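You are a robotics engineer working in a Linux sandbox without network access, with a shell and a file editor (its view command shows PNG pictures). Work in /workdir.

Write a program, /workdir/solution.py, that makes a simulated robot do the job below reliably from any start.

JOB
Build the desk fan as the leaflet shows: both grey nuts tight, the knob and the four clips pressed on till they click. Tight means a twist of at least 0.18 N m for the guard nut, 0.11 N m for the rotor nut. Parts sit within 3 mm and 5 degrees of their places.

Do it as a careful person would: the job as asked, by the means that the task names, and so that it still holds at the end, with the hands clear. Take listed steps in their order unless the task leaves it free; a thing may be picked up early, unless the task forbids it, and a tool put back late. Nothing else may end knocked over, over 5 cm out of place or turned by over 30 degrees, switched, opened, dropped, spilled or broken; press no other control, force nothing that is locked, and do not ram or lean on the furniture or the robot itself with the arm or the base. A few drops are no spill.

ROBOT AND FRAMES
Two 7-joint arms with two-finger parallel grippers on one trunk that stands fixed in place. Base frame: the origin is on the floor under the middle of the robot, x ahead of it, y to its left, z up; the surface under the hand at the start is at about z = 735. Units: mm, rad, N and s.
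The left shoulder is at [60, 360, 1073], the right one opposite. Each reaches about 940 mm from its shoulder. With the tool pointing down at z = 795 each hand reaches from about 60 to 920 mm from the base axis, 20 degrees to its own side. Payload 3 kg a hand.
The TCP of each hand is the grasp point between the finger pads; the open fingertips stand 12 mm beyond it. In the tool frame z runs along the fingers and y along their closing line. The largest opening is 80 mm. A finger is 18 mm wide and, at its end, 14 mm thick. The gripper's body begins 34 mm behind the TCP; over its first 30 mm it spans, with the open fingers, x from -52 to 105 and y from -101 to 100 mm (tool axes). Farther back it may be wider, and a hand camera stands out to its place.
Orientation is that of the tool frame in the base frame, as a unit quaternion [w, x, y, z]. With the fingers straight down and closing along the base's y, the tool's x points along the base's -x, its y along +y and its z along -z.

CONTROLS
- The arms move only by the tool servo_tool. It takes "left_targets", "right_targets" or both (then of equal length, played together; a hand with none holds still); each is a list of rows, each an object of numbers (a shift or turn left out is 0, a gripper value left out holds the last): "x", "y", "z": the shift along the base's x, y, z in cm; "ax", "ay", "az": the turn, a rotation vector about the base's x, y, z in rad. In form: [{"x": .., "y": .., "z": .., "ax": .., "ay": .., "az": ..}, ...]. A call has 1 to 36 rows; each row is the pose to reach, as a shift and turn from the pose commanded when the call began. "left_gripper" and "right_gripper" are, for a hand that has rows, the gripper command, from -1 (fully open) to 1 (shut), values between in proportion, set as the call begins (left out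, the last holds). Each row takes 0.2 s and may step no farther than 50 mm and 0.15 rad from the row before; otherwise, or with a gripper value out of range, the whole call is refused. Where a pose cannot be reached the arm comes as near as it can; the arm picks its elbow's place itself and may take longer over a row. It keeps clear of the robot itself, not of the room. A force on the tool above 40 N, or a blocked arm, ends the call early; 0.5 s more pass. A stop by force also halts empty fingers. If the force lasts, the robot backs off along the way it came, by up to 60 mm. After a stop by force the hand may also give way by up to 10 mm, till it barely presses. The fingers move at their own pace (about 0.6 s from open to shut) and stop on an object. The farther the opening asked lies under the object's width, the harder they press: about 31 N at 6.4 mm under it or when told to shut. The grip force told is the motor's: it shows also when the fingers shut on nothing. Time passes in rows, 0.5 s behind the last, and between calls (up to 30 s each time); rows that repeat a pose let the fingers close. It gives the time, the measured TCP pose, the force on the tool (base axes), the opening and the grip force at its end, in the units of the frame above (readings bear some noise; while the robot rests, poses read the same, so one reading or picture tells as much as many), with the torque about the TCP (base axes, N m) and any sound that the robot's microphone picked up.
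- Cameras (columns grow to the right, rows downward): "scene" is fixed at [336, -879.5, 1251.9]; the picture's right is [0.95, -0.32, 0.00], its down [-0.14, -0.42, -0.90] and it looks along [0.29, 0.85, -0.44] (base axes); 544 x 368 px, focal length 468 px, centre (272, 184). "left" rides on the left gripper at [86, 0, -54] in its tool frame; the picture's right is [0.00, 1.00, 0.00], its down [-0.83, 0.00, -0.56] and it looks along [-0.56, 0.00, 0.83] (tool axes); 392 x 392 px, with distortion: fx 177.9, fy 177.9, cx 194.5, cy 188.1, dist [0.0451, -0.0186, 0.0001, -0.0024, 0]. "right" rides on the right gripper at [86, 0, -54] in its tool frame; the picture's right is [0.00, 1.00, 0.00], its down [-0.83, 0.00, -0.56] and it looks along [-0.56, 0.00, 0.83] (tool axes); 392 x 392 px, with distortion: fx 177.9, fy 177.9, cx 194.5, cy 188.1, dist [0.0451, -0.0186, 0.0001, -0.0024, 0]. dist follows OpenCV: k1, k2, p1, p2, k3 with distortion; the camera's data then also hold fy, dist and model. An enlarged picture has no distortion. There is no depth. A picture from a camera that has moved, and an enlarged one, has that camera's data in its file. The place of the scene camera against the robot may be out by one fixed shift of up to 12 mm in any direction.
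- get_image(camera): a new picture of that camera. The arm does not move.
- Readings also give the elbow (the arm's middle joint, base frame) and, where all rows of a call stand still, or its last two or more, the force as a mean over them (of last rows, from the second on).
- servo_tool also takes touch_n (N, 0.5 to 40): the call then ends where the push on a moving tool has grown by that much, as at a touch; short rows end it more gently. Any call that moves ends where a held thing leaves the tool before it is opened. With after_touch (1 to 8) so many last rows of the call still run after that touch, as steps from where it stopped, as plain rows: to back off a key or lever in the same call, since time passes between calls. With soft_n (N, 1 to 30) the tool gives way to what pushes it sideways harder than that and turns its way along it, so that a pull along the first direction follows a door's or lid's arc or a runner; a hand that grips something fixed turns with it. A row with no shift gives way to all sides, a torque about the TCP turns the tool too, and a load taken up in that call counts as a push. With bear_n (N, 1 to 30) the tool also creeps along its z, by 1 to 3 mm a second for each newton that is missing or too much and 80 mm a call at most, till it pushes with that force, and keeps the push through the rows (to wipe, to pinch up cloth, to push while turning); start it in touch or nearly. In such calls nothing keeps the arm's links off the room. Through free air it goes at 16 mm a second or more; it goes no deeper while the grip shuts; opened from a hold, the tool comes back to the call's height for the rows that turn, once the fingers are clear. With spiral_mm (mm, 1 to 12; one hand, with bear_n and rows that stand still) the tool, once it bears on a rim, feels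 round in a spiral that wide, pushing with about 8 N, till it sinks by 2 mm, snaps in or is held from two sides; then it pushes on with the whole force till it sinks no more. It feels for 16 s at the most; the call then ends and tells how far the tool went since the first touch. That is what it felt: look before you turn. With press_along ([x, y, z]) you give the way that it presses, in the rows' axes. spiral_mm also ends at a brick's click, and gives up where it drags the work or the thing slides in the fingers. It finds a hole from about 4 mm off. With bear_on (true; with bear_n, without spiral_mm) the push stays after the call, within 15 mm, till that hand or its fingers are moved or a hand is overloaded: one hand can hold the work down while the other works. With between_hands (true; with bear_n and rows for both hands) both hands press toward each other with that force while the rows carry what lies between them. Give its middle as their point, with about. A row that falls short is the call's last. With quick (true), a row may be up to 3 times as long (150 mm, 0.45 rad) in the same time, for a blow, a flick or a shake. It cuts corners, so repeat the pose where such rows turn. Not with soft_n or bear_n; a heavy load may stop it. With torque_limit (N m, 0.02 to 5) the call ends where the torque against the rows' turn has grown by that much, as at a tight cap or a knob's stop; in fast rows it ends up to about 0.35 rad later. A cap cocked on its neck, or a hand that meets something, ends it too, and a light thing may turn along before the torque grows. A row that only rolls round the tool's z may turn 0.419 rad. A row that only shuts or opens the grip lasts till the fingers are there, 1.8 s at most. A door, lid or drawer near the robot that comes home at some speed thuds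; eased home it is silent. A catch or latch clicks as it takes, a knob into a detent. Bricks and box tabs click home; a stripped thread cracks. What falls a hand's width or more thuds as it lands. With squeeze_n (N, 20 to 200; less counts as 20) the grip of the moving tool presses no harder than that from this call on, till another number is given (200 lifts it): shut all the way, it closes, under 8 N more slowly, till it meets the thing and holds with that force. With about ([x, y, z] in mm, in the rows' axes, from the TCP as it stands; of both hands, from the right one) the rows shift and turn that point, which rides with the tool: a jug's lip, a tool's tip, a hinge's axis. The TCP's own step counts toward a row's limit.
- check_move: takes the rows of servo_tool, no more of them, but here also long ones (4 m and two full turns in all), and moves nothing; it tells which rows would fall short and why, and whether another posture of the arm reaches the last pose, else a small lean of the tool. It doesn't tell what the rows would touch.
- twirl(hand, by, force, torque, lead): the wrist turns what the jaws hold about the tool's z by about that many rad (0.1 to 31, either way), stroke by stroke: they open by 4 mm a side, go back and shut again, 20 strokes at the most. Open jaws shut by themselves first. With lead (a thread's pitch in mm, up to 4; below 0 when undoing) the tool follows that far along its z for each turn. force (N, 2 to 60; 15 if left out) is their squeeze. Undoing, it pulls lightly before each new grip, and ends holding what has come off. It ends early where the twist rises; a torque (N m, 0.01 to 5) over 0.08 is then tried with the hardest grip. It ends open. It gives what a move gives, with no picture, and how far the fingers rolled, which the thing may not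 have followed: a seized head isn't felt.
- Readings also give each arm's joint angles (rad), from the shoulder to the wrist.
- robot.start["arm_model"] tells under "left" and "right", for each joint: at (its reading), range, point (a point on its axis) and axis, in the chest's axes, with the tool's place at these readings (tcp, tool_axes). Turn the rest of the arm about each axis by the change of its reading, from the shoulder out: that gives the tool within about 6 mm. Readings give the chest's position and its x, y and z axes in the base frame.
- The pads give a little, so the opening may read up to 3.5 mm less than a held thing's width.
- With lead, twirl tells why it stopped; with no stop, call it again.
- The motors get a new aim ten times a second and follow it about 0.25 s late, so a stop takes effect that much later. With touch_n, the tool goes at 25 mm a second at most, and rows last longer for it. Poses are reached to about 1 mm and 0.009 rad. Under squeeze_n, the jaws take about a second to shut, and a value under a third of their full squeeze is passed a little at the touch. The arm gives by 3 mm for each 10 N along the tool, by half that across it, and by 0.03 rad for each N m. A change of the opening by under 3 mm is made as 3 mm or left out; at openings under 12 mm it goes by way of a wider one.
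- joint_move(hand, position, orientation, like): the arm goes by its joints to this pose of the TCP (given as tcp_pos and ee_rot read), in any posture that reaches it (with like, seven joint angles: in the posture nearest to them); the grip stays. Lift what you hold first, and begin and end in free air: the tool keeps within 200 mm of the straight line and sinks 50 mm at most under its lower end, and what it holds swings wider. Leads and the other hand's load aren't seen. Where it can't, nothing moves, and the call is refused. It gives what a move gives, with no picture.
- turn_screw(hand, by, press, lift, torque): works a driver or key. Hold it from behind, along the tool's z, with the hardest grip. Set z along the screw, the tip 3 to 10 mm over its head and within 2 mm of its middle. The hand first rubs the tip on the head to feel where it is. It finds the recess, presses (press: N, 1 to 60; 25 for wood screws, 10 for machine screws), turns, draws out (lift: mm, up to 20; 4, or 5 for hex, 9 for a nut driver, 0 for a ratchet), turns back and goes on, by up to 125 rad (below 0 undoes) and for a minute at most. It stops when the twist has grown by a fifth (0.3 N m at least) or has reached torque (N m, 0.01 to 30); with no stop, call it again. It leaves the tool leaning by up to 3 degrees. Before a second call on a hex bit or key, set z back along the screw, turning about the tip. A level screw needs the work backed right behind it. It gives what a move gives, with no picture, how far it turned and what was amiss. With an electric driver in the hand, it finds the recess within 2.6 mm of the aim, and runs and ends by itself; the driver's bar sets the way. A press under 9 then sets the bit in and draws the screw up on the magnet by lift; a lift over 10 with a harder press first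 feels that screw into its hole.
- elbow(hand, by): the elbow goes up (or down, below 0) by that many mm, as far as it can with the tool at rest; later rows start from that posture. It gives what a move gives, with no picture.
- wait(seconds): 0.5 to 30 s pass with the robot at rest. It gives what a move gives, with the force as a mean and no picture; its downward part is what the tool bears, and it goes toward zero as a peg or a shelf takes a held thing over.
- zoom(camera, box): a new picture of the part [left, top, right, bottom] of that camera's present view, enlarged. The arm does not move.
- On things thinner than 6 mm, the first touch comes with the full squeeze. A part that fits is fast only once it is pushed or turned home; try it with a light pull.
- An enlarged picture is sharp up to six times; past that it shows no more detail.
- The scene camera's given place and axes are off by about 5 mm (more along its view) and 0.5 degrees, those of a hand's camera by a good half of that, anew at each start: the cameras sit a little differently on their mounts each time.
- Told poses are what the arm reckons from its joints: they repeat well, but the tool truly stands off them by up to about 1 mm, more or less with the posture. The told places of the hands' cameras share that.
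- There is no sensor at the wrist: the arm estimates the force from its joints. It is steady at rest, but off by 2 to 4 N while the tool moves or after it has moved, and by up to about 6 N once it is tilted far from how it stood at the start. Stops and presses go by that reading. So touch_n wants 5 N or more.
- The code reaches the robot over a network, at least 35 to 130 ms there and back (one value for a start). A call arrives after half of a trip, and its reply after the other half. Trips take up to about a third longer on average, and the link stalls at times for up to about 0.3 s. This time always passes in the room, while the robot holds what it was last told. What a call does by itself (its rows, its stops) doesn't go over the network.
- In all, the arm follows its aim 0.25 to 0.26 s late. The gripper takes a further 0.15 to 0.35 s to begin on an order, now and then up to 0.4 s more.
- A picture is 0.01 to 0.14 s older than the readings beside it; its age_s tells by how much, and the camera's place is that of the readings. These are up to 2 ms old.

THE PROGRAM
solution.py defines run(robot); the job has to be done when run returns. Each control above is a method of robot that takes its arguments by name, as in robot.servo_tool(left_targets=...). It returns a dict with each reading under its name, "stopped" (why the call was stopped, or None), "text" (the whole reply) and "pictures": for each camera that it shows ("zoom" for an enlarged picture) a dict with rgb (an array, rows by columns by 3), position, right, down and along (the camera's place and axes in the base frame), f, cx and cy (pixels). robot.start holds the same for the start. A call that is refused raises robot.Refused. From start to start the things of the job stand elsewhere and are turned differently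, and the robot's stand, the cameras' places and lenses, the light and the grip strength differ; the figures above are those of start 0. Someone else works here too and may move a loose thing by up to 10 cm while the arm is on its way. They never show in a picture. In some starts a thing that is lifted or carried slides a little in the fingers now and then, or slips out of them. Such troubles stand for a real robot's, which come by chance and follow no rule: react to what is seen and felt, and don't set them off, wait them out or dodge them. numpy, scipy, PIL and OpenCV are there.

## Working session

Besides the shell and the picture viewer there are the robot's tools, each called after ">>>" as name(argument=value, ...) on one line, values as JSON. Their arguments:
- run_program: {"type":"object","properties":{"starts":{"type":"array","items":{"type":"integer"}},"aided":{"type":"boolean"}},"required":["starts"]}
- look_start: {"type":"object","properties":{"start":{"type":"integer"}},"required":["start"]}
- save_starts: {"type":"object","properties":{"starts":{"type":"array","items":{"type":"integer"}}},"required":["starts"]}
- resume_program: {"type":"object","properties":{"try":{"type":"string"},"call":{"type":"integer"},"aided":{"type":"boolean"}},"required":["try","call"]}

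Start 0 reads:
t: 0.0
left_tcp_pos: [533.5, 91.0, 1038.2]
left_ee_rot: [0.0, 0.0, 1.0, 0.0]
left_force: [0.0, 0.0, 0.0]
left_moment: [0.0, 0.0, 0.0]
left_width: 80.0
left_grasp_force: 0.0
left_joint angles: [0.405, 0.024, 0.113, 2.128, -0.003, 0.99, 0.52]
left_elbow: [139.0, 316.3, 1386.8]
right_tcp_pos: [521.8, -359.9, 1069.7]
right_ee_rot: [0.0, 0.0, 1.0, 0.0]
right_force: [0.0, 0.0, 0.0]
right_moment: [0.0, 0.0, 0.0]
right_width: 80.0
right_grasp_force: 0.0
right_joint angles: [-0.012, -0.253, 0.012, 2.353, 0.003, 1.042, -0.002]
right_elbow: [61.1, -359.0, 1399.9]
chest position: [0.2, 0.0, 1073.0]
chest axes: [[1.0, 0.0, 0.0], [0.0, 1.0, 0.0], [0.0, 0.0, 1.0]]
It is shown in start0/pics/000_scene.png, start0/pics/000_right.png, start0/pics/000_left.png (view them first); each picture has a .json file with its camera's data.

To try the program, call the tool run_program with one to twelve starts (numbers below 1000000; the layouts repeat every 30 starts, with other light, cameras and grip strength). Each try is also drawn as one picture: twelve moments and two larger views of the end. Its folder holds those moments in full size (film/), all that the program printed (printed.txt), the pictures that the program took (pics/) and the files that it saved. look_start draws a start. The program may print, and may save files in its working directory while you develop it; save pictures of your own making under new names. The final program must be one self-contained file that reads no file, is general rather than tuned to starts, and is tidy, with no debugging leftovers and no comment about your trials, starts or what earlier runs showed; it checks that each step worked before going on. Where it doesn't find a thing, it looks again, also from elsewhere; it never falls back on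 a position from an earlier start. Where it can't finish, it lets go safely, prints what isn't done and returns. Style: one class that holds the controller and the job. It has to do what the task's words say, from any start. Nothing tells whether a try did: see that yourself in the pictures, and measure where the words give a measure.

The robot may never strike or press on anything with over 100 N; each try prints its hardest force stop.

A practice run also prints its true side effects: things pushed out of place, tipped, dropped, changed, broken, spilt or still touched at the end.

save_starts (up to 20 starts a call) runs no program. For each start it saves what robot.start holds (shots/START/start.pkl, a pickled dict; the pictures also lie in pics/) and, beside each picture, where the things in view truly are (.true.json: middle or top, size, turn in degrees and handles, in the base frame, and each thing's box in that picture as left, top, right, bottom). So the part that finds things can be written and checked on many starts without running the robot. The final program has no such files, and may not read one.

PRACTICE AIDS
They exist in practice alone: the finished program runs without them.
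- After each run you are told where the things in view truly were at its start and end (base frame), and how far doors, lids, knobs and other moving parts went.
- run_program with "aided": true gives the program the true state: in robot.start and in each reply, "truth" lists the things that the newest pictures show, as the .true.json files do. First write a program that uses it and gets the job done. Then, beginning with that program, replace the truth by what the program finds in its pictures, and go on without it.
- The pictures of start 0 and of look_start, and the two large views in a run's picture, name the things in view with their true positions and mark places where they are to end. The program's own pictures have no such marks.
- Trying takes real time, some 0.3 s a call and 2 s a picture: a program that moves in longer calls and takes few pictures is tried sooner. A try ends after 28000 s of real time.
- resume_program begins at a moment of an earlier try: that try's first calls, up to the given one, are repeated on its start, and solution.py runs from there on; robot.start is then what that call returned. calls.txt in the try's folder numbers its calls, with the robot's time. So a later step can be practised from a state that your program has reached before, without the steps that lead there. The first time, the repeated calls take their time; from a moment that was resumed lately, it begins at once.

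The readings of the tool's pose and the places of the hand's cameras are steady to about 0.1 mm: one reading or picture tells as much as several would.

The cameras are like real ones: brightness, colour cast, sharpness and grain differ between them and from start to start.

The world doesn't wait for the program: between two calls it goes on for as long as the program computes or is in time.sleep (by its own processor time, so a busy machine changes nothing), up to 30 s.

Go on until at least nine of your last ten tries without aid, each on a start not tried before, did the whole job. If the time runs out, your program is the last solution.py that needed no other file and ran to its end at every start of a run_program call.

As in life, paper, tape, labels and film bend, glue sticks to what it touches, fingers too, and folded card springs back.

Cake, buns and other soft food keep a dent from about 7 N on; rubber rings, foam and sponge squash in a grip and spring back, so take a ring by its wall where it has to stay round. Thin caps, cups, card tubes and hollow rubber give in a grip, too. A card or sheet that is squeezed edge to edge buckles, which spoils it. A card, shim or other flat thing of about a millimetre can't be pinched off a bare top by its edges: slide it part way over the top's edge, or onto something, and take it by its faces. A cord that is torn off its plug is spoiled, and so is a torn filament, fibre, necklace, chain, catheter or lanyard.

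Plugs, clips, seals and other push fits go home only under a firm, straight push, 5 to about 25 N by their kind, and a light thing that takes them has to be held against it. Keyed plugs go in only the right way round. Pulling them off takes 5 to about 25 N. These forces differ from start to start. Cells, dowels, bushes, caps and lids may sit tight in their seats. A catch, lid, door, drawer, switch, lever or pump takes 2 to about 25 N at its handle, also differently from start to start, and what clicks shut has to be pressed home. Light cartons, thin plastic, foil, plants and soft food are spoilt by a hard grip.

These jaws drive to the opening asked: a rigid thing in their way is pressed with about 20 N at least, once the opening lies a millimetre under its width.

```bash
cd /workdir; ls -laR . | head -50; for f in start0/pics/*.json; do echo $f; cat $f; echo; done; nproc; free -g; python3 -c "import cv2, scipy, numpy; print(cv2.__version__, scipy.__version__, numpy.__version__)"; pip list 2>/dev/null
```

```text
.:
total 16
drwxr-xr-x  4 agent agent 4096 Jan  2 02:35 .
drwxr-xr-x 22 root  root  4096 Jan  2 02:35 ..
drwxr-xr-x  2 agent agent 4096 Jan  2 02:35 pics
drwxr-xr-x  3 agent agent 4096 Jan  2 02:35 start0

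./pics:
total 8
drwxr-xr-x 2 agent agent 4096 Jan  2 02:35 .
drwxr-xr-x 4 agent agent 4096 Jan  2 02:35 ..

./start0:
total 12
drwxr-xr-x 3 agent agent 4096 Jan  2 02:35 .
drwxr-xr-x 4 agent agent 4096 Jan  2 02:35 ..
drwxr-xr-x 2 agent agent 4096 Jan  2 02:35 pics

./start0/pics:
total 748
drwxr-xr-x 2 agent agent   4096 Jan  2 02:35 .
drwxr-xr-x 3 agent agent   4096 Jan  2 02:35 ..
-rw-r--r-- 1 agent agent    270 Jan  1  1970 000_left.json
-rw-r--r-- 1 agent agent 211527 Jan  1  1970 000_left.png
-rw-r--r-- 1 agent agent    273 Jan  1  1970 000_right.json
-rw-r--r-- 1 agent agent 220332 Jan  1  1970 000_right.png
-rw-r--r-- 1 agent agent    196 Jan  1  1970 000_scene.json
-rw-r--r-- 1 agent agent 308239 Jan  1  1970 000_scene.png
start0/pics/000_left.json
{"position": [448.6, 90.2, 1092.9], "right": [-0.001, 1.0, 0.0001], "down": [0.8269, 0.0007, 0.5624], "along": [0.5624, 0.0006, -0.8269], "f": 177.9, "cx": 194.5, "cy": 188.1, "fy": 177.9, "dist": [0.0451, -0.0186, 0.0001, -0.0024, 0], "model": "radial", "age_s": 0.027}
start0/pics/000_right.json
{"position": [435.6, -359.5, 1124.0], "right": [-0.0005, 1.0, 0.0001], "down": [0.8275, 0.0004, 0.5614], "along": [0.5614, 0.0004, -0.8275], "f": 177.9, "cx": 194.5, "cy": 188.1, "fy": 177.9, "dist": [0.0451, -0.0186, 0.0001, -0.0024, 0], "model": "radial", "age_s": 0.029}
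start0/pics/000_scene.json
{"position": [336.0, -879.5, 1251.9], "right": [0.9482, -0.3177, 0.0], "down": [-0.1401, -0.4183, -0.8974], "along": [0.2851, 0.851, -0.4411], "f": 467.5, "cx": 272.0, "cy": 184.0, "age_s": 0.075}
2
               total        used        free      shared  buff/cache   available
Mem:               3           0           3           0           0           3
Swap:              0           0           0
4.12.0 1.16.1 2.3.5
```

View /workdir/start0/pics/000_scene.png

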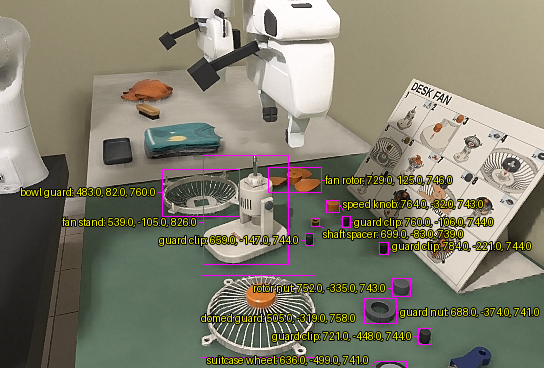

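View /workdir/start0/pics/000_right.png

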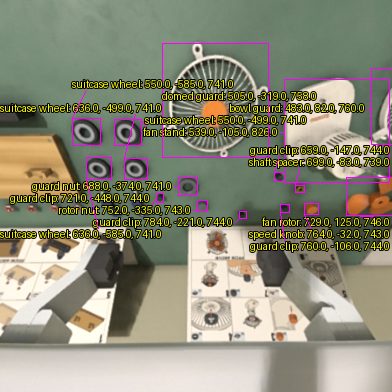

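View /workdir/start0/pics/000_left.png

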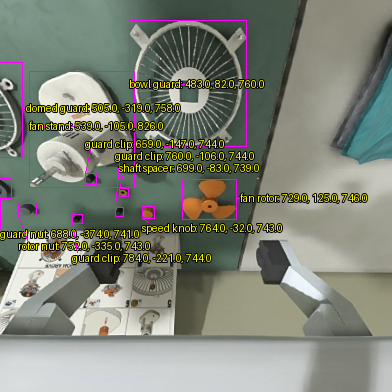

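>>> save_starts(starts=[0,1,2,3,4,5,6,7,8,9,10,11,12,13,14,15,16,17,18,19])

```text
shots/0: start.pkl, pics/000_scene.true.json, pics/000_right.true.json, pics/000_left.true.json
shots/1: start.pkl, pics/000_scene.true.json, pics/000_right.true.json, pics/000_left.true.json
shots/2: start.pkl, pics/000_scene.true.json, pics/000_right.true.json, pics/000_left.true.json
shots/3: start.pkl, pics/000_scene.true.json, pics/000_right.true.json, pics/000_left.true.json
shots/4: start.pkl, pics/000_scene.true.json, pics/000_right.true.json, pics/000_left.true.json
shots/5: start.pkl, pics/000_scene.true.json, pics/000_right.true.json, pics/000_left.true.json
shots/6: start.pkl, pics/000_scene.true.json, pics/000_right.true.json, pics/000_left.true.json
shots/7: start.pkl, pics/000_scene.true.json, pics/000_right.true.json, pics/000_left.true.json
shots/8: start.pkl, pics/000_scene.true.json, pics/000_right.true.json, pics/000_left.true.json
shots/9: start.pkl, pics/000_scene.true.json, pics/000_right.true.json, pics/000_left.true.json
shots/10: start.pkl, pics/000_scene.true.json, pics/000_right.true.json, pics/000_left.true.json
shots/11: start.pkl, pics/000_scene.true.json, pics/000_right.true.json, pics/000_left.true.json
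shots/12: start.pkl, pics/000_scene.true.json, pics/000_right.true.json, pics/000_left.true.json
shots/13: start.pkl, pics/000_scene.true.json, pics/000_right.true.json, pics/000_left.true.json
shots/14: start.pkl, pics/000_scene.true.json, pics/000_right.true.json, pics/000_left.true.json
shots/15: start.pkl, pics/000_scene.true.json, pics/000_right.true.json, pics/000_left.true.json
shots/16: start.pkl, pics/000_scene.true.json, pics/000_right.true.json, pics/000_left.true.json
shots/17: start.pkl, pics/000_scene.true.json, pics/000_right.true.json, pics/000_left.true.json
shots/18: start.pkl, pics/000_scene.true.json, pics/000_right.true.json, pics/000_left.true.json
shots/19: start.pkl, pics/000_scene.true.json, pics/000_right.true.json, pics/000_left.true.json
```

```bash
cd /workdir; ls -R shots | head -40; cat shots/0/pics/*scene*.true.json; python3 -c "
import pickle
d=pickle.load(open('shots/0/start.pkl','rb'))
for k,v in d.items():
    if k!='pictures': print(k, v)
print({k:{kk:(vv if kk!='rgb' else vv.shape) for kk,vv in v.items()} for k,v in d['pictures'].items()})
"
```

```text
shots:
0
1
10
11
12
13
14
15
16
17
18
19
2
3
4
5
6
7
8
9

shots/0:
pics
start.pkl

shots/0/pics:
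000_left.json
000_left.png
000_left.true.json
000_right.json
000_right.png
000_right.true.json
000_scene.json
000_scene.png
000_scene.true.json

shots/1:
pics
start.pkl
{"time_s": 0.0, "things": [{"name": "fan stand", "centre": [539.0, -105.0, 826.0], "size": [120.0, 160.0, 182.0], "yaw": -73.0, "tilt": 0, "foot_top_z": [735.0, 917.0], "box": [203, 155, 288, 264]}, {"name": "bowl guard", "centre": [483.0, 82.0, 760.0], "size": [172.0, 172.0, 50.0], "yaw": 89.0, "tilt": 0, "foot_top_z": [735.0, 785.0], "box": [162, 169, 239, 216]}, {"name": "shaft spacer", "centre": [699.0, -83.0, 739.0], "size": [18.0, 18.0, 9.0], "yaw": -29.0, "tilt": 0, "foot_top_z": [735.0, 744.0], "box": [311, 218, 319, 226]}, {"name": "fan rotor", "centre": [729.0, 125.0, 746.0], "size": [134.0, 134.0, 22.0], "yaw": -78.0, "tilt": 0, "foot_top_z": [735.0, 757.0], "box": [268, 167, 321, 192]}, {"name": "domed guard", "centre": [505.0, -319.0, 758.0], "size": [172.0, 172.0, 47.0], "yaw": 63.0, "tilt": 0, "foot_top_z": [735.0, 782.0], "box": [201, 275, 315, 357]}, {"name": "speed knob", "centre": [764.0, -32.0, 743.0], "size": [28.0, 28.0, 16.0], "yaw": 39.0, "tilt": 0, "foot_top_z": [735.0, 751.0], "box": [326, 200, 339, 212]}, {"name": "guard nut", "centre": [688.0, -374.0, 741.0], "size": [50.0, 50.0, 11.0], "yaw": 177.0, "tilt": 0, "foot_top_z": [735.0, 746.0], "box": [364, 298, 396, 323]}, {"name": "rotor nut", "centre": [752.0, -335.0, 743.0], "size": [28.0, 28.0, 17.0], "yaw": 126.0, "tilt": 0, "foot_top_z": [735.0, 752.0], "box": [392, 278, 410, 296]}, {"name": "guard clip", "centre": [784.0, -221.0, 744.0], "size": [16.0, 16.0, 18.0], "yaw": -161.0, "tilt": 0, "foot_top_z": [735.0, 753.0], "box": [379, 242, 388, 254]}, {"name": "guard clip", "centre": [760.0, -106.0, 744.0], "size": [16.0, 16.0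, 18.0], "yaw": -167.0, "tilt": 0, "foot_top_z": [735.0, 753.0], "box": [342, 216, 350, 227]}, {"name": "guard clip", "centre": [659.0, -147.0, 744.0], "size": [16.0, 16.0, 18.0], "yaw": 16.0, "tilt": 0, "foot_top_z": [735.0, 753.0], "box": [305, 233, 313, 245]}, {"name": "guard clip", "centre": [721.0, -448.0, 744.0], "size": [16.0, 16.0, 18.0], "yaw": -110.0, "tilt": 0, "foot_top_z": [735.0, 753.0], "box": [418, 328, 431, 344]}, {"name": "suitcase wheel", "centre": [550.0, -499.0, 741.0], "size": [52.0, 52.0, 12.0], "yaw": -90.0, "tilt": 0, "foot_top_z": [735.0, 747.0]}, {"name": "suitcase wheel", "centre": [636.0, -499.0, 741.0], "size": [52.0, 52.0, 12.0], "yaw": -90.0, "tilt": 0, "foot_top_z": [735.0, 747.0], "box": [375, 361, 406, 368]}, {"name": "suitcase wheel", "centre": [550.0, -585.0, 741.0], "size": [52.0, 52.0, 12.0], "yaw": -90.0, "tilt": 0, "foot_top_z": [735.0, 747.0]}, {"name": "suitcase wheel", "centre": [636.0, -585.0, 741.0], "size": [52.0, 52.0, 12.0], "yaw": -90.0, "tilt": 0, "foot_top_z": [735.0, 747.0]}]}stopped None
text t: 0.0
left_tcp_pos: [533.5, 91.0, 1038.2]
left_ee_rot: [0.0, 0.0, 1.0, 0.0]
left_force: [0.0, 0.0, 0.0]
left_moment: [0.0, 0.0, 0.0]
left_width: 80.0
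left_grasp_force: 0.0
left_joint angles: [0.405, 0.024, 0.113, 2.128, -0.003, 0.99, 0.52]
left_elbow: [139.0, 316.3, 1386.8]
right_tcp_pos: [521.8, -359.9, 1069.7]
right_ee_rot: [0.0, 0.0, 1.0, 0.0]
right_force: [0.0, 0.0, 0.0]
right_moment: [0.0, 0.0, 0.0]
right_width: 80.0
right_grasp_force: 0.0
right_joint angles: [-0.012, -0.253, 0.012, 2.353, 0.003, 1.042, -0.002]
right_elbow: [61.1, -359.0, 1399.9]
chest position: [0.2, 0.0, 1073.0]
chest axes: [[1.0, 0.0, 0.0], [0.0, 1.0, 0.0], [0.0, 0.0, 1.0]]
t 0.0
left_tcp_pos [533.5, 91.0, 1038.2]
left_ee_rot [0.0, 0.0, 1.0, 0.0]
left_force [0.0, 0.0, 0.0]
left_moment [0.0, 0.0, 0.0]
left_width 80.0
left_grasp_force 0.0
left_joint angles [0.405, 0.024, 0.113, 2.128, -0.003, 0.99, 0.52]
left_elbow [139.0, 316.3, 1386.8]
right_tcp_pos [521.8, -359.9, 1069.7]
right_ee_rot [0.0, 0.0, 1.0, 0.0]
right_force [0.0, 0.0, 0.0]
right_moment [0.0, 0.0, 0.0]
right_width 80.0
right_grasp_force 0.0
right_joint angles [-0.012, -0.253, 0.012, 2.353, 0.003, 1.042, -0.002]
right_elbow [61.1, -359.0, 1399.9]
chest position [0.2, 0.0, 1073.0]
chest axes [[1.0, 0.0, 0.0], [0.0, 1.0, 0.0], [0.0, 0.0, 1.0]]
arm_model {'left': {'at': [0.40474, 0.02461, 0.11292, 2.12756, -0.00367, 0.98943, 0.51976], 'range': [[-2.86234, 2.86234], [-1.72788, 1.72788], [-2.86234, 2.86234], [0.10472, 3.03687], [-2.86234, 2.86234], [-0.57596, 3.12414], [-3.64774, 2.07694]], 'point': [[60.0, 360.0, 0.0], [60.0, 360.0, 0.0], [67.1, 356.9, 315.9], [138.8, 316.1, 313.9], [456.9, 134.5, 172.0], [456.9, 134.5, 172.0], [533.3, 90.9, 65.1]], 'axis': [[0.0, 0.0, -1.0], [0.3938, 0.9192, 0.0], [-0.0226, 0.0097, -0.9997], [0.4948, 0.869, -0.0028], [-0.7256, 0.4149, 0.549], [0.4966, 0.868, 0.0003], [-0.0003, -0.0001, 1.0]], 'slides': [False, False, False, False, False, False, False], 'tcp':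 [533.3, 90.9, -34.9], 'tool_axes': [[-1.0, -0.0002, -0.0003], [-0.0002, 1.0, 0.0001], [0.0003, 0.0001, -1.0]]}, 'right': {'at': [-0.01239, -0.25307, 0.01222, 2.3534, 0.00349, 1.04144, -0.00209], 'range': [[-2.86234, 2.86234], [-1.72788, 1.72788], [-2.86234, 2.86234], [0.10472, 3.03687], [-2.86234, 2.86234], [-0.57596, 3.12414], [-3.64774, 2.07694]], 'point': [[60.0, -360.0, 0.0], [60.0, -360.0, 0.0], [-19.1, -359.0, 305.9], [60.8, -359.0, 326.6], [433.9, -359.6, 203.8], [433.9, -359.6, 203.8], [521.8, -359.8, 96.8]], 'axis': [[0.0, 0.0, 1.0], [0.0124, 0.9999, 0.0], [-0.2503, 0.0031, 0.9682], [0.0005, 1.0, -0.0031], [0.863, -0.002, -0.5052], [0.0023, 1.0, 0.0], [-0.0003, 0.0, -1.0]], 'slides': [False, False, False, False, False, False, False], 'tcp': [521.8, -359.8, -3.2], 'tool_axes': [[-1.0, 0.0002, 0.0003], [0.0002, 1.0, 0.0], [-0.0003, 0.0, -1.0]]}}
{'scene': {'position': array([ 336. , -879.5, 1251.9]), 'right': array([ 0.9482, -0.3177,  0.    ]), 'down': array([-0.1401, -0.4183, -0.8974]), 'along': array([ 0.2851,  0.851 , -0.4411]), 'f': 467.5, 'cx': 272.0, 'cy': 184.0, 'age_s': 0.075, 'rgb': (368, 544, 3)}, 'right': {'position': array([ 435.6, -359.5, 1124. ]), 'right': array([-5.e-04,  1.e+00,  1.e-04]), 'down': array([8.275e-01, 4.000e-04, 5.614e-01]), 'along': array([ 5.614e-01,  4.000e-04, -8.275e-01]), 'f': 177.9, 'cx': 194.5, 'cy': 188.1, 'fy': 177.9, 'dist': array([ 0.0451, -0.0186,  0.0001, -0.0024,  0.    ]), 'model': 'radial', 'age_s': 0.029, 'rgb': (392, 392, 3)}, 'left': {'position': array([ 448.6,   90.2, 1092.9]), 'right': array([-1.e-03,  1.e+00,  1.e-04]), 'down': array([8.269e-01, 7.000e-04, 5.624e-01]), 'along': array([ 5.624e-01,  6.000e-04, -8.269e-01]), 'f': 177.9, 'cx': 194.5, 'cy': 188.1, 'fy': 177.9, 'dist': array([ 0.0451, -0.0186,  0.0001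, -0.0024,  0.    ]), 'model': 'radial', 'age_s': 0.027, 'rgb': (392, 392, 3)}}
```

>>> save_starts(starts=[20,21,22,23,24,25,26,27,28,29])

```text
shots/20: start.pkl, pics/000_scene.true.json, pics/000_right.true.json, pics/000_left.true.json
shots/21: start.pkl, pics/000_scene.true.json, pics/000_right.true.json, pics/000_left.true.json
shots/22: start.pkl, pics/000_scene.true.json, pics/000_right.true.json, pics/000_left.true.json
shots/23: start.pkl, pics/000_scene.true.json, pics/000_right.true.json, pics/000_left.true.json
shots/24: start.pkl, pics/000_scene.true.json, pics/000_right.true.json, pics/000_left.true.json
shots/25: start.pkl, pics/000_scene.true.json, pics/000_right.true.json, pics/000_left.true.json
shots/26: start.pkl, pics/000_scene.true.json, pics/000_right.true.json, pics/000_left.true.json
shots/27: start.pkl, pics/000_scene.true.json, pics/000_right.true.json, pics/000_left.true.json
shots/28: start.pkl, pics/000_scene.true.json, pics/000_right.true.json, pics/000_left.true.json
shots/29: start.pkl, pics/000_scene.true.json, pics/000_right.true.json, pics/000_left.true.json
```

```bash
cd /workdir; cat > solution.py <<'EOF'
def run(robot):
    def z(c,b):
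        r=robot.zoom(camera=c,box=b)
        p=r['pictures']['zoom']
        print(c,b,{k:(v if k!='rgb' else v.shape) for k,v in p.items()}, r['text'])
    z('scene',[360,70,544,300])
    z('scene',[365,75,455,165])
    z('scene',[430,90,520,180])
    z('scene',[360,140,450,230])
    z('scene',[430,150,544,240])
    z('scene',[400,200,510,300])
    z('right',[180,220,320,350])
    z('scene',[190,145,300,270])
    z('scene',[225,145,290,210])
    z('scene',[155,160,245,225])
    z('scene',[195,265,320,365])
    z('scene',[262,160,360,250])
    z('scene',[355,270,440,350])
    z('left',[120,10,255,150])
    z('left',[20,65,140,195])
    z('left',[175,165,245,235])
    z('right',[155,40,275,160])
EOF
python3 - <<'EOF'
import json,glob
for s in range(30):
    try:
        T={}
        for c in ['scene','left','right']:
            for t in json.load(open(f'shots/{s}/pics/000_{c}.true.json'))['things']:
                T[(t['name'],tuple(t['centre']))]=t
    except Exception as e: continue
    print(s)
    for t in T.values(): print('   ',t['name'],t['centre'],t['size'],t['yaw'],t['tilt'])
    if s>3: break
EOF
```

```text
0
    fan stand [539.0, -105.0, 826.0] [120.0, 160.0, 182.0] -73.0 0
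    bowl guard [483.0, 82.0, 760.0] [172.0, 172.0, 50.0] 89.0 0
    shaft spacer [699.0, -83.0, 739.0] [18.0, 18.0, 9.0] -29.0 0
    fan rotor [729.0, 125.0, 746.0] [134.0, 134.0, 22.0] -78.0 0
    domed guard [505.0, -319.0, 758.0] [172.0, 172.0, 47.0] 63.0 0
    speed knob [764.0, -32.0, 743.0] [28.0, 28.0, 16.0] 39.0 0
    guard nut [688.0, -374.0, 741.0] [50.0, 50.0, 11.0] 177.0 0
    rotor nut [752.0, -335.0, 743.0] [28.0, 28.0, 17.0] 126.0 0
    guard clip [784.0, -221.0, 744.0] [16.0, 16.0, 18.0] -161.0 0
    guard clip [760.0, -106.0, 744.0] [16.0, 16.0, 18.0] -167.0 0
    guard clip [659.0, -147.0, 744.0] [16.0, 16.0, 18.0] 16.0 0
    guard clip [721.0, -448.0, 744.0] [16.0, 16.0, 18.0] -110.0 0
    suitcase wheel [550.0, -499.0, 741.0] [52.0, 52.0, 12.0] -90.0 0
    suitcase wheel [636.0, -499.0, 741.0] [52.0, 52.0, 12.0] -90.0 0
    suitcase wheel [550.0, -585.0, 741.0] [52.0, 52.0, 12.0] -90.0 0
    suitcase wheel [636.0, -585.0, 741.0] [52.0, 52.0, 12.0] -90.0 0
1
    fan stand [605.0, -2.0, 826.0] [120.0, 160.0, 182.0] -178.0 0
    bowl guard [576.0, 218.0, 760.0] [172.0, 172.0, 50.0] 34.0 0
    shaft spacer [727.0, 157.0, 739.0] [18.0, 18.0, 9.0] 163.0 0
    fan rotor [828.0, 241.0, 746.0] [134.0, 134.0, 22.0] 177.0 0
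    domed guard [569.0, -242.0, 758.0] [172.0, 172.0, 47.0] -105.0 0
    speed knob [746.0, -9.0, 743.0] [28.0, 28.0, 16.0] 75.0 0
    guard nut [736.0, -78.0, 741.0] [50.0, 50.0, 11.0] 91.0 0
    rotor nut [704.0, -226.0, 743.0] [28.0, 28.0, 17.0] -5.0 0
    guard clip [488.0, 0.0, 744.0] [16.0, 16.0, 18.0] -179.0 0
    guard clip [797.0, -73.0, 744.0] [16.0, 16.0, 18.0] -111.0 0
    guard clip [700.0, -291.0, 744.0] [16.0, 16.0, 18.0] 63.0 0
    guard clip [789.0, -323.0, 744.0] [16.0, 16.0, 18.0] 110.0 0
    suitcase wheel [550.0, -399.0, 741.0] [52.0, 52.0, 12.0] -90.0 0
    suitcase wheel [636.0, -399.0, 741.0] [52.0, 52.0, 12.0] -90.0 0
    folded teal t-shirt [508.0, 570.0, 766.0] [189.0, 229.0, 21.0] -89.0 0
    folded grey t-shirt [500.0, 562.0, 745.0] [189.0, 229.0, 21.0] -91.0 0
2
    fan stand [625.0, -46.0, 826.0] [120.0, 160.0, 182.0] -93.0 0
    bowl guard [477.0, 155.0, 760.0] [172.0, 172.0, 50.0] -3.0 0
    shaft spacer [749.0, 28.0, 739.0] [18.0, 18.0, 9.0] -102.0 0
    fan rotor [812.0, 209.0, 746.0] [134.0, 134.0, 22.0] -101.0 0
    domed guard [527.0, -255.0, 758.0] [172.0, 172.0, 47.0] -18.0 0
    speed knob [776.0, -264.0, 743.0] [28.0, 28.0, 16.0] -94.0 0
    guard nut [754.0, -166.0, 741.0] [50.0, 50.0, 11.0] -70.0 0
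    rotor nut [653.0, 70.0, 743.0] [28.0, 28.0, 17.0] 73.0 0
    guard clip [730.0, -241.0, 744.0] [16.0, 16.0, 18.0] -142.0 0
    guard clip [742.0, -21.0, 744.0] [16.0, 16.0, 18.0] 98.0 0
    guard clip [725.0, -318.0, 744.0] [16.0, 16.0, 18.0] 74.0 0
    guard clip [881.0, -374.0, 744.0] [16.0, 16.0, 18.0] -52.0 0
    suitcase wheel [550.0, -449.0, 741.0] [52.0, 52.0, 12.0] -90.0 0
    suitcase wheel [636.0, -449.0, 741.0] [52.0, 52.0, 12.0] -90.0 0
    suitcase wheel [550.0, -535.0, 741.0] [52.0, 52.0, 12.0] -90.0 0
    castor leg [744.0, -459.0, 741.0] [37.0, 89.0, 13.0] -94.0 0
3
    fan stand [575.0, 24.0, 826.0] [120.0, 160.0, 182.0] 2.0 0
    bowl guard [590.0, 310.0, 760.0] [172.0, 172.0, 50.0] 120.0 0
    shaft spacer [724.0, 136.0, 739.0] [18.0, 18.0, 9.0] 78.0 0
    fan rotor [846.0, 310.0, 746.0] [134.0, 134.0, 22.0] 144.0 0
    domed guard [487.0, -186.0, 758.0] [172.0, 172.0, 47.0] 159.0 0
    speed knob [608.0, 151.0, 743.0] [28.0, 28.0, 16.0] -159.0 0
    guard nut [756.0, -61.0, 741.0] [50.0, 50.0, 11.0] 97.0 0
    rotor nut [849.0, -280.0, 743.0] [28.0, 28.0, 17.0] 38.0 0
    guard clip [676.0, -41.0, 744.0] [16.0, 16.0, 18.0] 114.0 0
    guard clip [652.0, -262.0, 744.0] [16.0, 16.0, 18.0] 16.0 0
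    guard clip [698.0, -148.0, 744.0] [16.0, 16.0, 18.0] 146.0 0
    guard clip [746.0, -194.0, 744.0] [16.0, 16.0, 18.0] 30.0 0
    suitcase wheel [636.0, -349.0, 741.0] [52.0, 52.0, 12.0] -90.0 0
    suitcase wheel [550.0, -349.0, 741.0] [52.0, 52.0, 12.0] -90.0 0
    castor leg [744.0, -359.0, 741.0] [37.0, 89.0, 13.0] -94.0 0
    suitcase wheel [636.0, -435.0, 741.0] [52.0, 52.0, 12.0] -90.0 0
4
    fan stand [590.0, -73.0, 826.0] [120.0, 160.0, 182.0] -98.0 0
    bowl guard [618.0, 162.0, 760.0] [172.0, 172.0, 50.0] -76.0 0
    shaft spacer [785.0, 36.0, 739.0] [18.0, 18.0, 9.0] 110.0 0
    fan rotor [874.0, 218.0, 746.0] [134.0, 134.0, 22.0] 45.0 0
    domed guard [507.0, -276.0, 758.0] [172.0, 172.0, 47.0] 152.0 0
    speed knob [720.0, -5.0, 743.0] [28.0, 28.0, 16.0] -129.0 0
    guard nut [673.0, -287.0, 741.0] [50.0, 50.0, 11.0] -68.0 0
    rotor nut [735.0, -140.0, 743.0] [28.0, 28.0, 17.0] -139.0 0
    guard clip [807.0, -297.0, 744.0] [16.0, 16.0, 18.0] -23.0 0
    guard clip [745.0, -261.0, 744.0] [16.0, 16.0, 18.0] 94.0 0
    guard clip [658.0, -208.0, 744.0] [16.0, 16.0, 18.0] -152.0 0
    guard clip [783.0, -73.0, 744.0] [16.0, 16.0, 18.0] -129.0 0
    suitcase wheel [550.0, -449.0, 741.0] [52.0, 52.0, 12.0] -90.0 0
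    suitcase wheel [636.0, -449.0, 741.0] [52.0, 52.0, 12.0] -90.0 0
    suitcase wheel [550.0, -535.0, 741.0] [52.0, 52.0, 12.0] -90.0 0
    suitcase wheel [636.0, -535.0, 741.0] [52.0, 52.0, 12.0] -90.0 0
```

>>> run_program(starts=[0], aided=true)

```text
start 0: the program ran to its end; ended at 1 s after 17 calls; force stops 0; side effects: none; picture: runs/003_start0/film.png
truly, at the start (base frame, mm): fan stand middle [539.0, -105.0, 826.0], turned -73.0 degrees; bowl guard middle [483.0, 82.0, 760.0], turned 89.0 degrees; shaft spacer middle [699.0, -83.0, 739.0], turned -29.0 degrees; fan rotor middle [729.0, 125.0, 746.0], turned -78.0 degrees; domed guard middle [505.0, -319.0, 758.0], turned 63.0 degrees; speed knob middle [764.0, -32.0, 743.0], turned 39.0 degrees; guard nut middle [688.0, -374.0, 741.0], turned 177.0 degrees; rotor nut middle [752.0, -335.0, 743.0], turned 126.0 degrees; guard clip middle [784.0, -221.0, 744.0], turned -161.0 degrees; guard clip middle [760.0, -106.0, 744.0], turned -167.0 degrees; guard clip middle [659.0, -147.0, 744.0], turned 16.0 degrees; guard clip middle [721.0, -448.0, 744.0], turned -110.0 degrees; suitcase wheel middle [550.0, -499.0, 741.0], turned -90.0 degrees; suitcase wheel middle [636.0, -499.0, 741.0], turned -90.0 degrees; suitcase wheel middle [550.0, -585.0, 741.0], turned -90.0 degrees; suitcase wheel middle [636.0, -585.0, 741.0], turned -90.0 degrees
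truly, at the end (base frame, mm): fan stand middle [539.0, -105.0, 826.0], turned -73.0 degrees; bowl guard middle [483.0, 82.0, 760.0], turned 89.0 degrees; shaft spacer middle [699.0, -83.0, 739.0], turned -29.0 degrees; fan rotor middle [729.0, 125.0, 746.0], turned -78.0 degrees; domed guard middle [505.0, -319.0, 758.0], turned 63.0 degrees; speed knob middle [764.0, -32.0, 743.0], turned 39.0 degrees; guard nut middle [688.0, -374.0, 741.0], turned 177.0 degrees; rotor nut middle [752.0, -335.0, 743.0], turned 126.0 degrees; guard clip middle [784.0, -221.0, 744.0], turned -161.0 degrees; guard clip middle [760.0, -106.0, 744.0], turned -167.0 degrees; guard clip middle [659.0, -147.0, 744.0], turned 16.0 degrees; guard clip middle [721.0, -448.0, 744.0], turned -110.0 degrees; suitcase wheel middle [550.0, -499.0, 741.0], turned -90.0 degrees; suitcase wheel middle [636.0, -499.0, 741.0], turned -90.0 degrees; suitcase wheel middle [550.0, -585.0, 741.0], turned -90.0 degrees; suitcase wheel middle [636.0, -585.0, 741.0], turned -90.0 degrees
851 , -0.4411]), 'f': 2646.9, 'cx': 679.6, 'cy': 135.9, 'age_s': 0.039, 'rgb': (368, 544, 3)} 5.66 times; it has an f, cx and cy of its own
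scene [195, 265, 320, 365] {'position': array([ 336. , -879.5, 1251.9]), 'right': array([ 0.9482, -0.3177,  0.    ]), 'down': array([-0.1401, -0.4183, -0.8974]), 'along': array([ 0.2851,  0.851 , -0.4411]), 'f': 1720.5, 'cx': 325.4, 'cy': -298.1, 'age_s': 0.099, 'rgb': (368, 544, 3)} 3.68 times; it has an f, cx and cy of its own
scene [262, 160, 360, 250] {'position': array([ 336. , -879.5, 1251.9]), 'right': array([ 0.9482, -0.3177,  0.    ]), 'down': array([-0.1401, -0.4183, -0.8974]), 'along': array([ 0.2851,  0.851 , -0.4411]), 'f': 1911.6, 'cx': 112.5, 'cy': 98.1, 'age_s': 0.045, 'rgb': (368, 544, 3)} 4.09 times; it has an f, cx and cy of its own
scene [355, 270, 440, 350] {'position': array([ 336. , -879.5, 1251.9]), 'right': array([ 0.9482, -0.3177,  0.    ]), 'down': array([-0.1401, -0.4183, -0.8974]), 'along': array([ 0.2851,  0.851 , -0.4411]), 'f': 2150.6, 'cx': -305.3, 'cy': -395.6, 'age_s': 0.039, 'rgb': (368, 544, 3)} 4.60 times; it has an f, cx and cy of its own
left [120, 10, 255, 150] {'position': array([ 448.6,   90.2, 1092.9]), 'right': array([-1.e-03,  1.e+00,  2.e-04]), 'down': array([8.269e-01, 6.000e-04, 5.624e-01]), 'along': array([ 5.624e-01,  6.000e-04, -8.269e-01]), 'f': 512.5, 'cx': 215.2, 'cy': 500.4, 'age_s': 0.027, 'rgb': (392, 392, 3)} 2.88 times; it has an f, cx and cy of its own
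left [20, 65, 140, 195] {'position': array([ 448.6,   90.1, 1092.9]), 'right': array([-1.e-03,  1.e+00,  1.e-04]), 'down': array([8.269e-01, 6.000e-04, 5.624e-01]), 'along': array([ 5.624e-01,  6.000e-04, -8.269e-01]), 'f': 546.8, 'cx': 537.4, 'cy': 370.7, 'age_s': 0.03, 'rgb': (392, 392, 3)} 3.07 times; it has an f, cx and cy of its own
left [175, 165, 245, 235] {'position': array([ 448.6,   90.2, 1092.9]), 'right': array([-1.e-03,  1.e+00,  2.e-04]), 'down': array([8.268e-01, 6.000e-04, 5.624e-01]), 'along': array([ 5.624e-01,  6.000e-04, -8.269e-01]), 'f': 997.2, 'cx': 109.1, 'cy': 129.7, 'age_s': 0.023, 'rgb': (392, 392, 3)} 5.61 times; it has an f, cx and cy of its own
right [155, 40, 275, 160] {'position': array([ 435.6, -359.5, 1124. ]), 'right': array([-5.e-04,  1.e+00,  1.e-04]), 'down': array([8.275e-01, 4.000e-04, 5.614e-01]), 'along': array([ 5.614e-01,  4.000e-04, -8.275e-01]), 'f': 584.4, 'cx': 129.1, 'cy': 480.0, 'age_s': 0.029, 'rgb': (392, 392, 3)} 3.28 times; it has an f, cx and cy of its own
```

```bash
cd /workdir; ls -R runs/003_start0; cat runs/003_start0/calls.txt; cat runs/003_start0/pics/001*.json | head -c 1500
```

```text
runs/003_start0:
calls.txt
film
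film.png
pics
printed.txt
solution.py

runs/003_start0/film:
00_0s.png
01_0s.png
02_0s.png
03_0s.png
04_0s.png
05_0s.png
06_1s.png
07_1s.png
08_1s.png
09_1s.png
10_1s.png
11_1s.png

runs/003_start0/pics:
000_left.json
000_left.png
000_right.json
000_right.png
000_scene.json
000_scene.png
001_zoom.json
001_zoom.png
002_zoom.json
002_zoom.png
003_zoom.json
003_zoom.png
004_zoom.json
004_zoom.png
005_zoom.json
005_zoom.png
006_zoom.json
006_zoom.png
007_zoom.json
007_zoom.png
008_zoom.json
008_zoom.png
009_zoom.json
009_zoom.png
010_zoom.json
010_zoom.png
011_zoom.json
011_zoom.png
012_zoom.json
012_zoom.png
013_zoom.json
013_zoom.png
014_zoom.json
014_zoom.png
015_zoom.json
015_zoom.png
016_zoom.json
016_zoom.png
017_zoom.json
017_zoom.png
1 0.0 s zoom
2 0.1 s zoom
3 0.2 s zoom
4 0.3 s zoom
5 0.3 s zoom
6 0.4 s zoom
7 0.5 s zoom
8 0.6 s zoom
9 0.6 s zoom
10 0.7 s zoom
11 0.8 s zoom
12 0.8 s zoom
13 0.9 s zoom
14 1.0 s zoom
15 1.0 s zoom
16 1.1 s zoom
17 1.2 s zoom
{"position": [336.0, -879.5, 1251.9], "right": [0.9482, -0.3177, 0.0], "down": [-0.1401, -0.4183, -0.8974], "along": [0.2851, 0.851, -0.4411], "f": 748.0, "cx": 108.8, "cy": 182.4, "age_s": 0.048}
```

View /workdir/runs/003_start0/film.png

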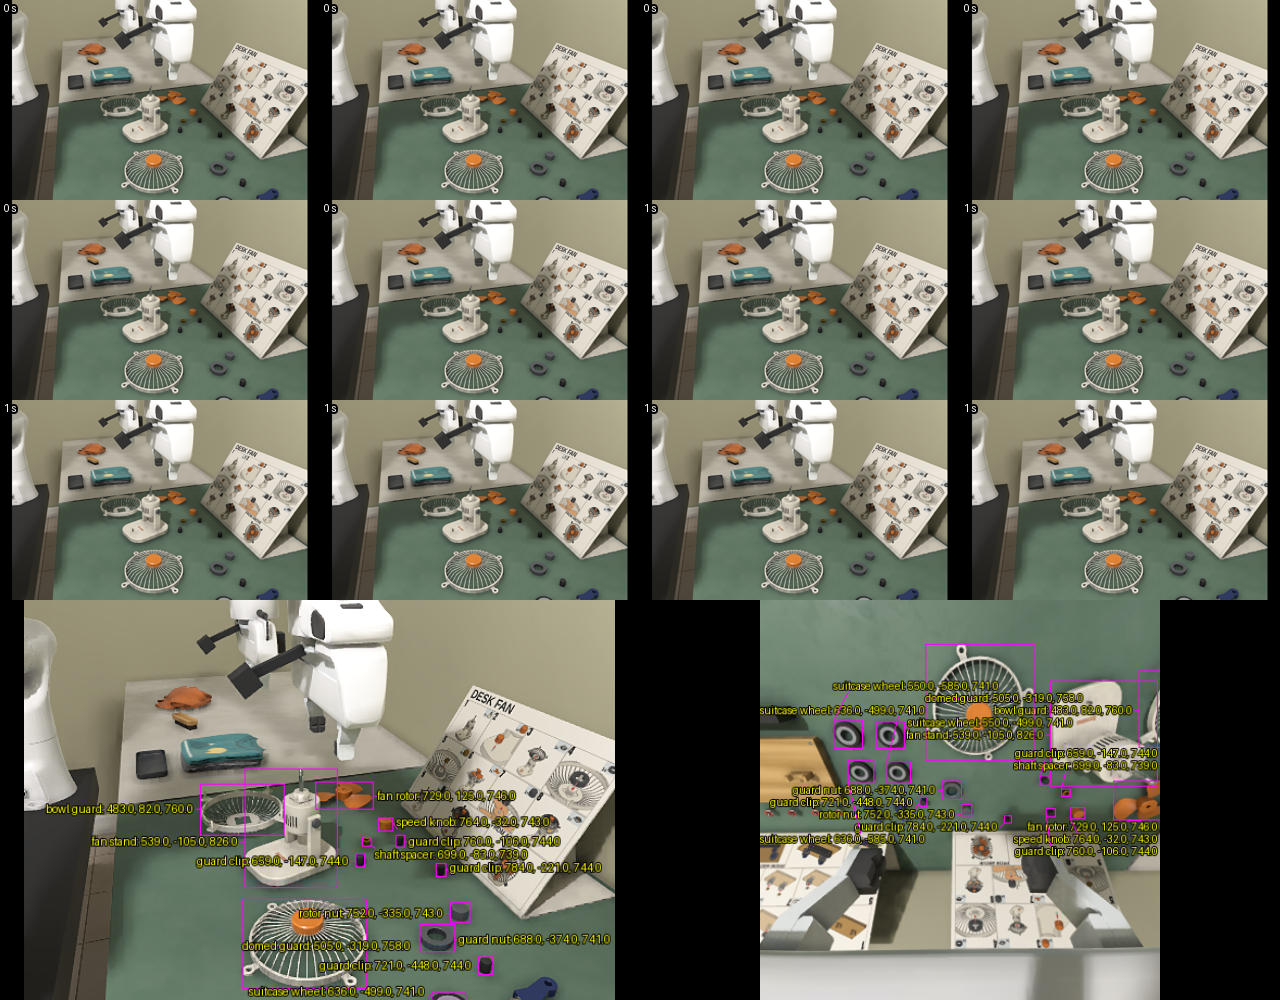

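```bash
cd /workdir; mkdir -p tools v; cat > tools/mont.py <<'EOF'
import sys
from PIL import Image, ImageDraw
def mont(files,out,cols=3,scale=1.0,rot=0):
    ims=[Image.open(f).convert('RGB') for f in files]
    if rot: ims=[i.rotate(rot,expand=True) for i in ims]
    if scale!=1: ims=[i.resize((int(i.width*scale),int(i.height*scale)),Image.LANCZOS) for i in ims]
    w=max(i.width for i in ims);h=max(i.height for i in ims)
    rows=(len(ims)+cols-1)//cols
    M=Image.new('RGB',(w*cols,h*rows))
    d=ImageDraw.Draw(M)
    for k,i in enumerate(ims):
        M.paste(i,((k%cols)*w,(k//cols)*h))
        d.text(((k%cols)*w+3,(k//cols)*h+3),files[k].split('/')[-1][:-4],fill=(255,255,0))
    M.save(out)
if __name__=='__main__':
    import argparse
    a=argparse.ArgumentParser();a.add_argument('out');a.add_argument('files',nargs='+');a.add_argument('-c',type=int,default=3);a.add_argument('-s',type=float,default=1);a.add_argument('-r',type=int,default=0)
    a=a.parse_args();mont(a.files,a.out,a.c,a.s,a.r)
EOF
P=runs/003_start0/pics; python3 tools/mont.py v/a.png $P/00[1-6]_zoom.png -c 2 -s 1.3;  python3 tools/mont.py v/b.png $P/00[89]_zoom.png $P/01[0-3]_zoom.png -c 2 -s 1.3; python3 tools/mont.py v/c.png $P/007_zoom.png $P/01[4-7]_zoom.png -c 3 -s 1.2 -r 180
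```

```text
(no output)
```

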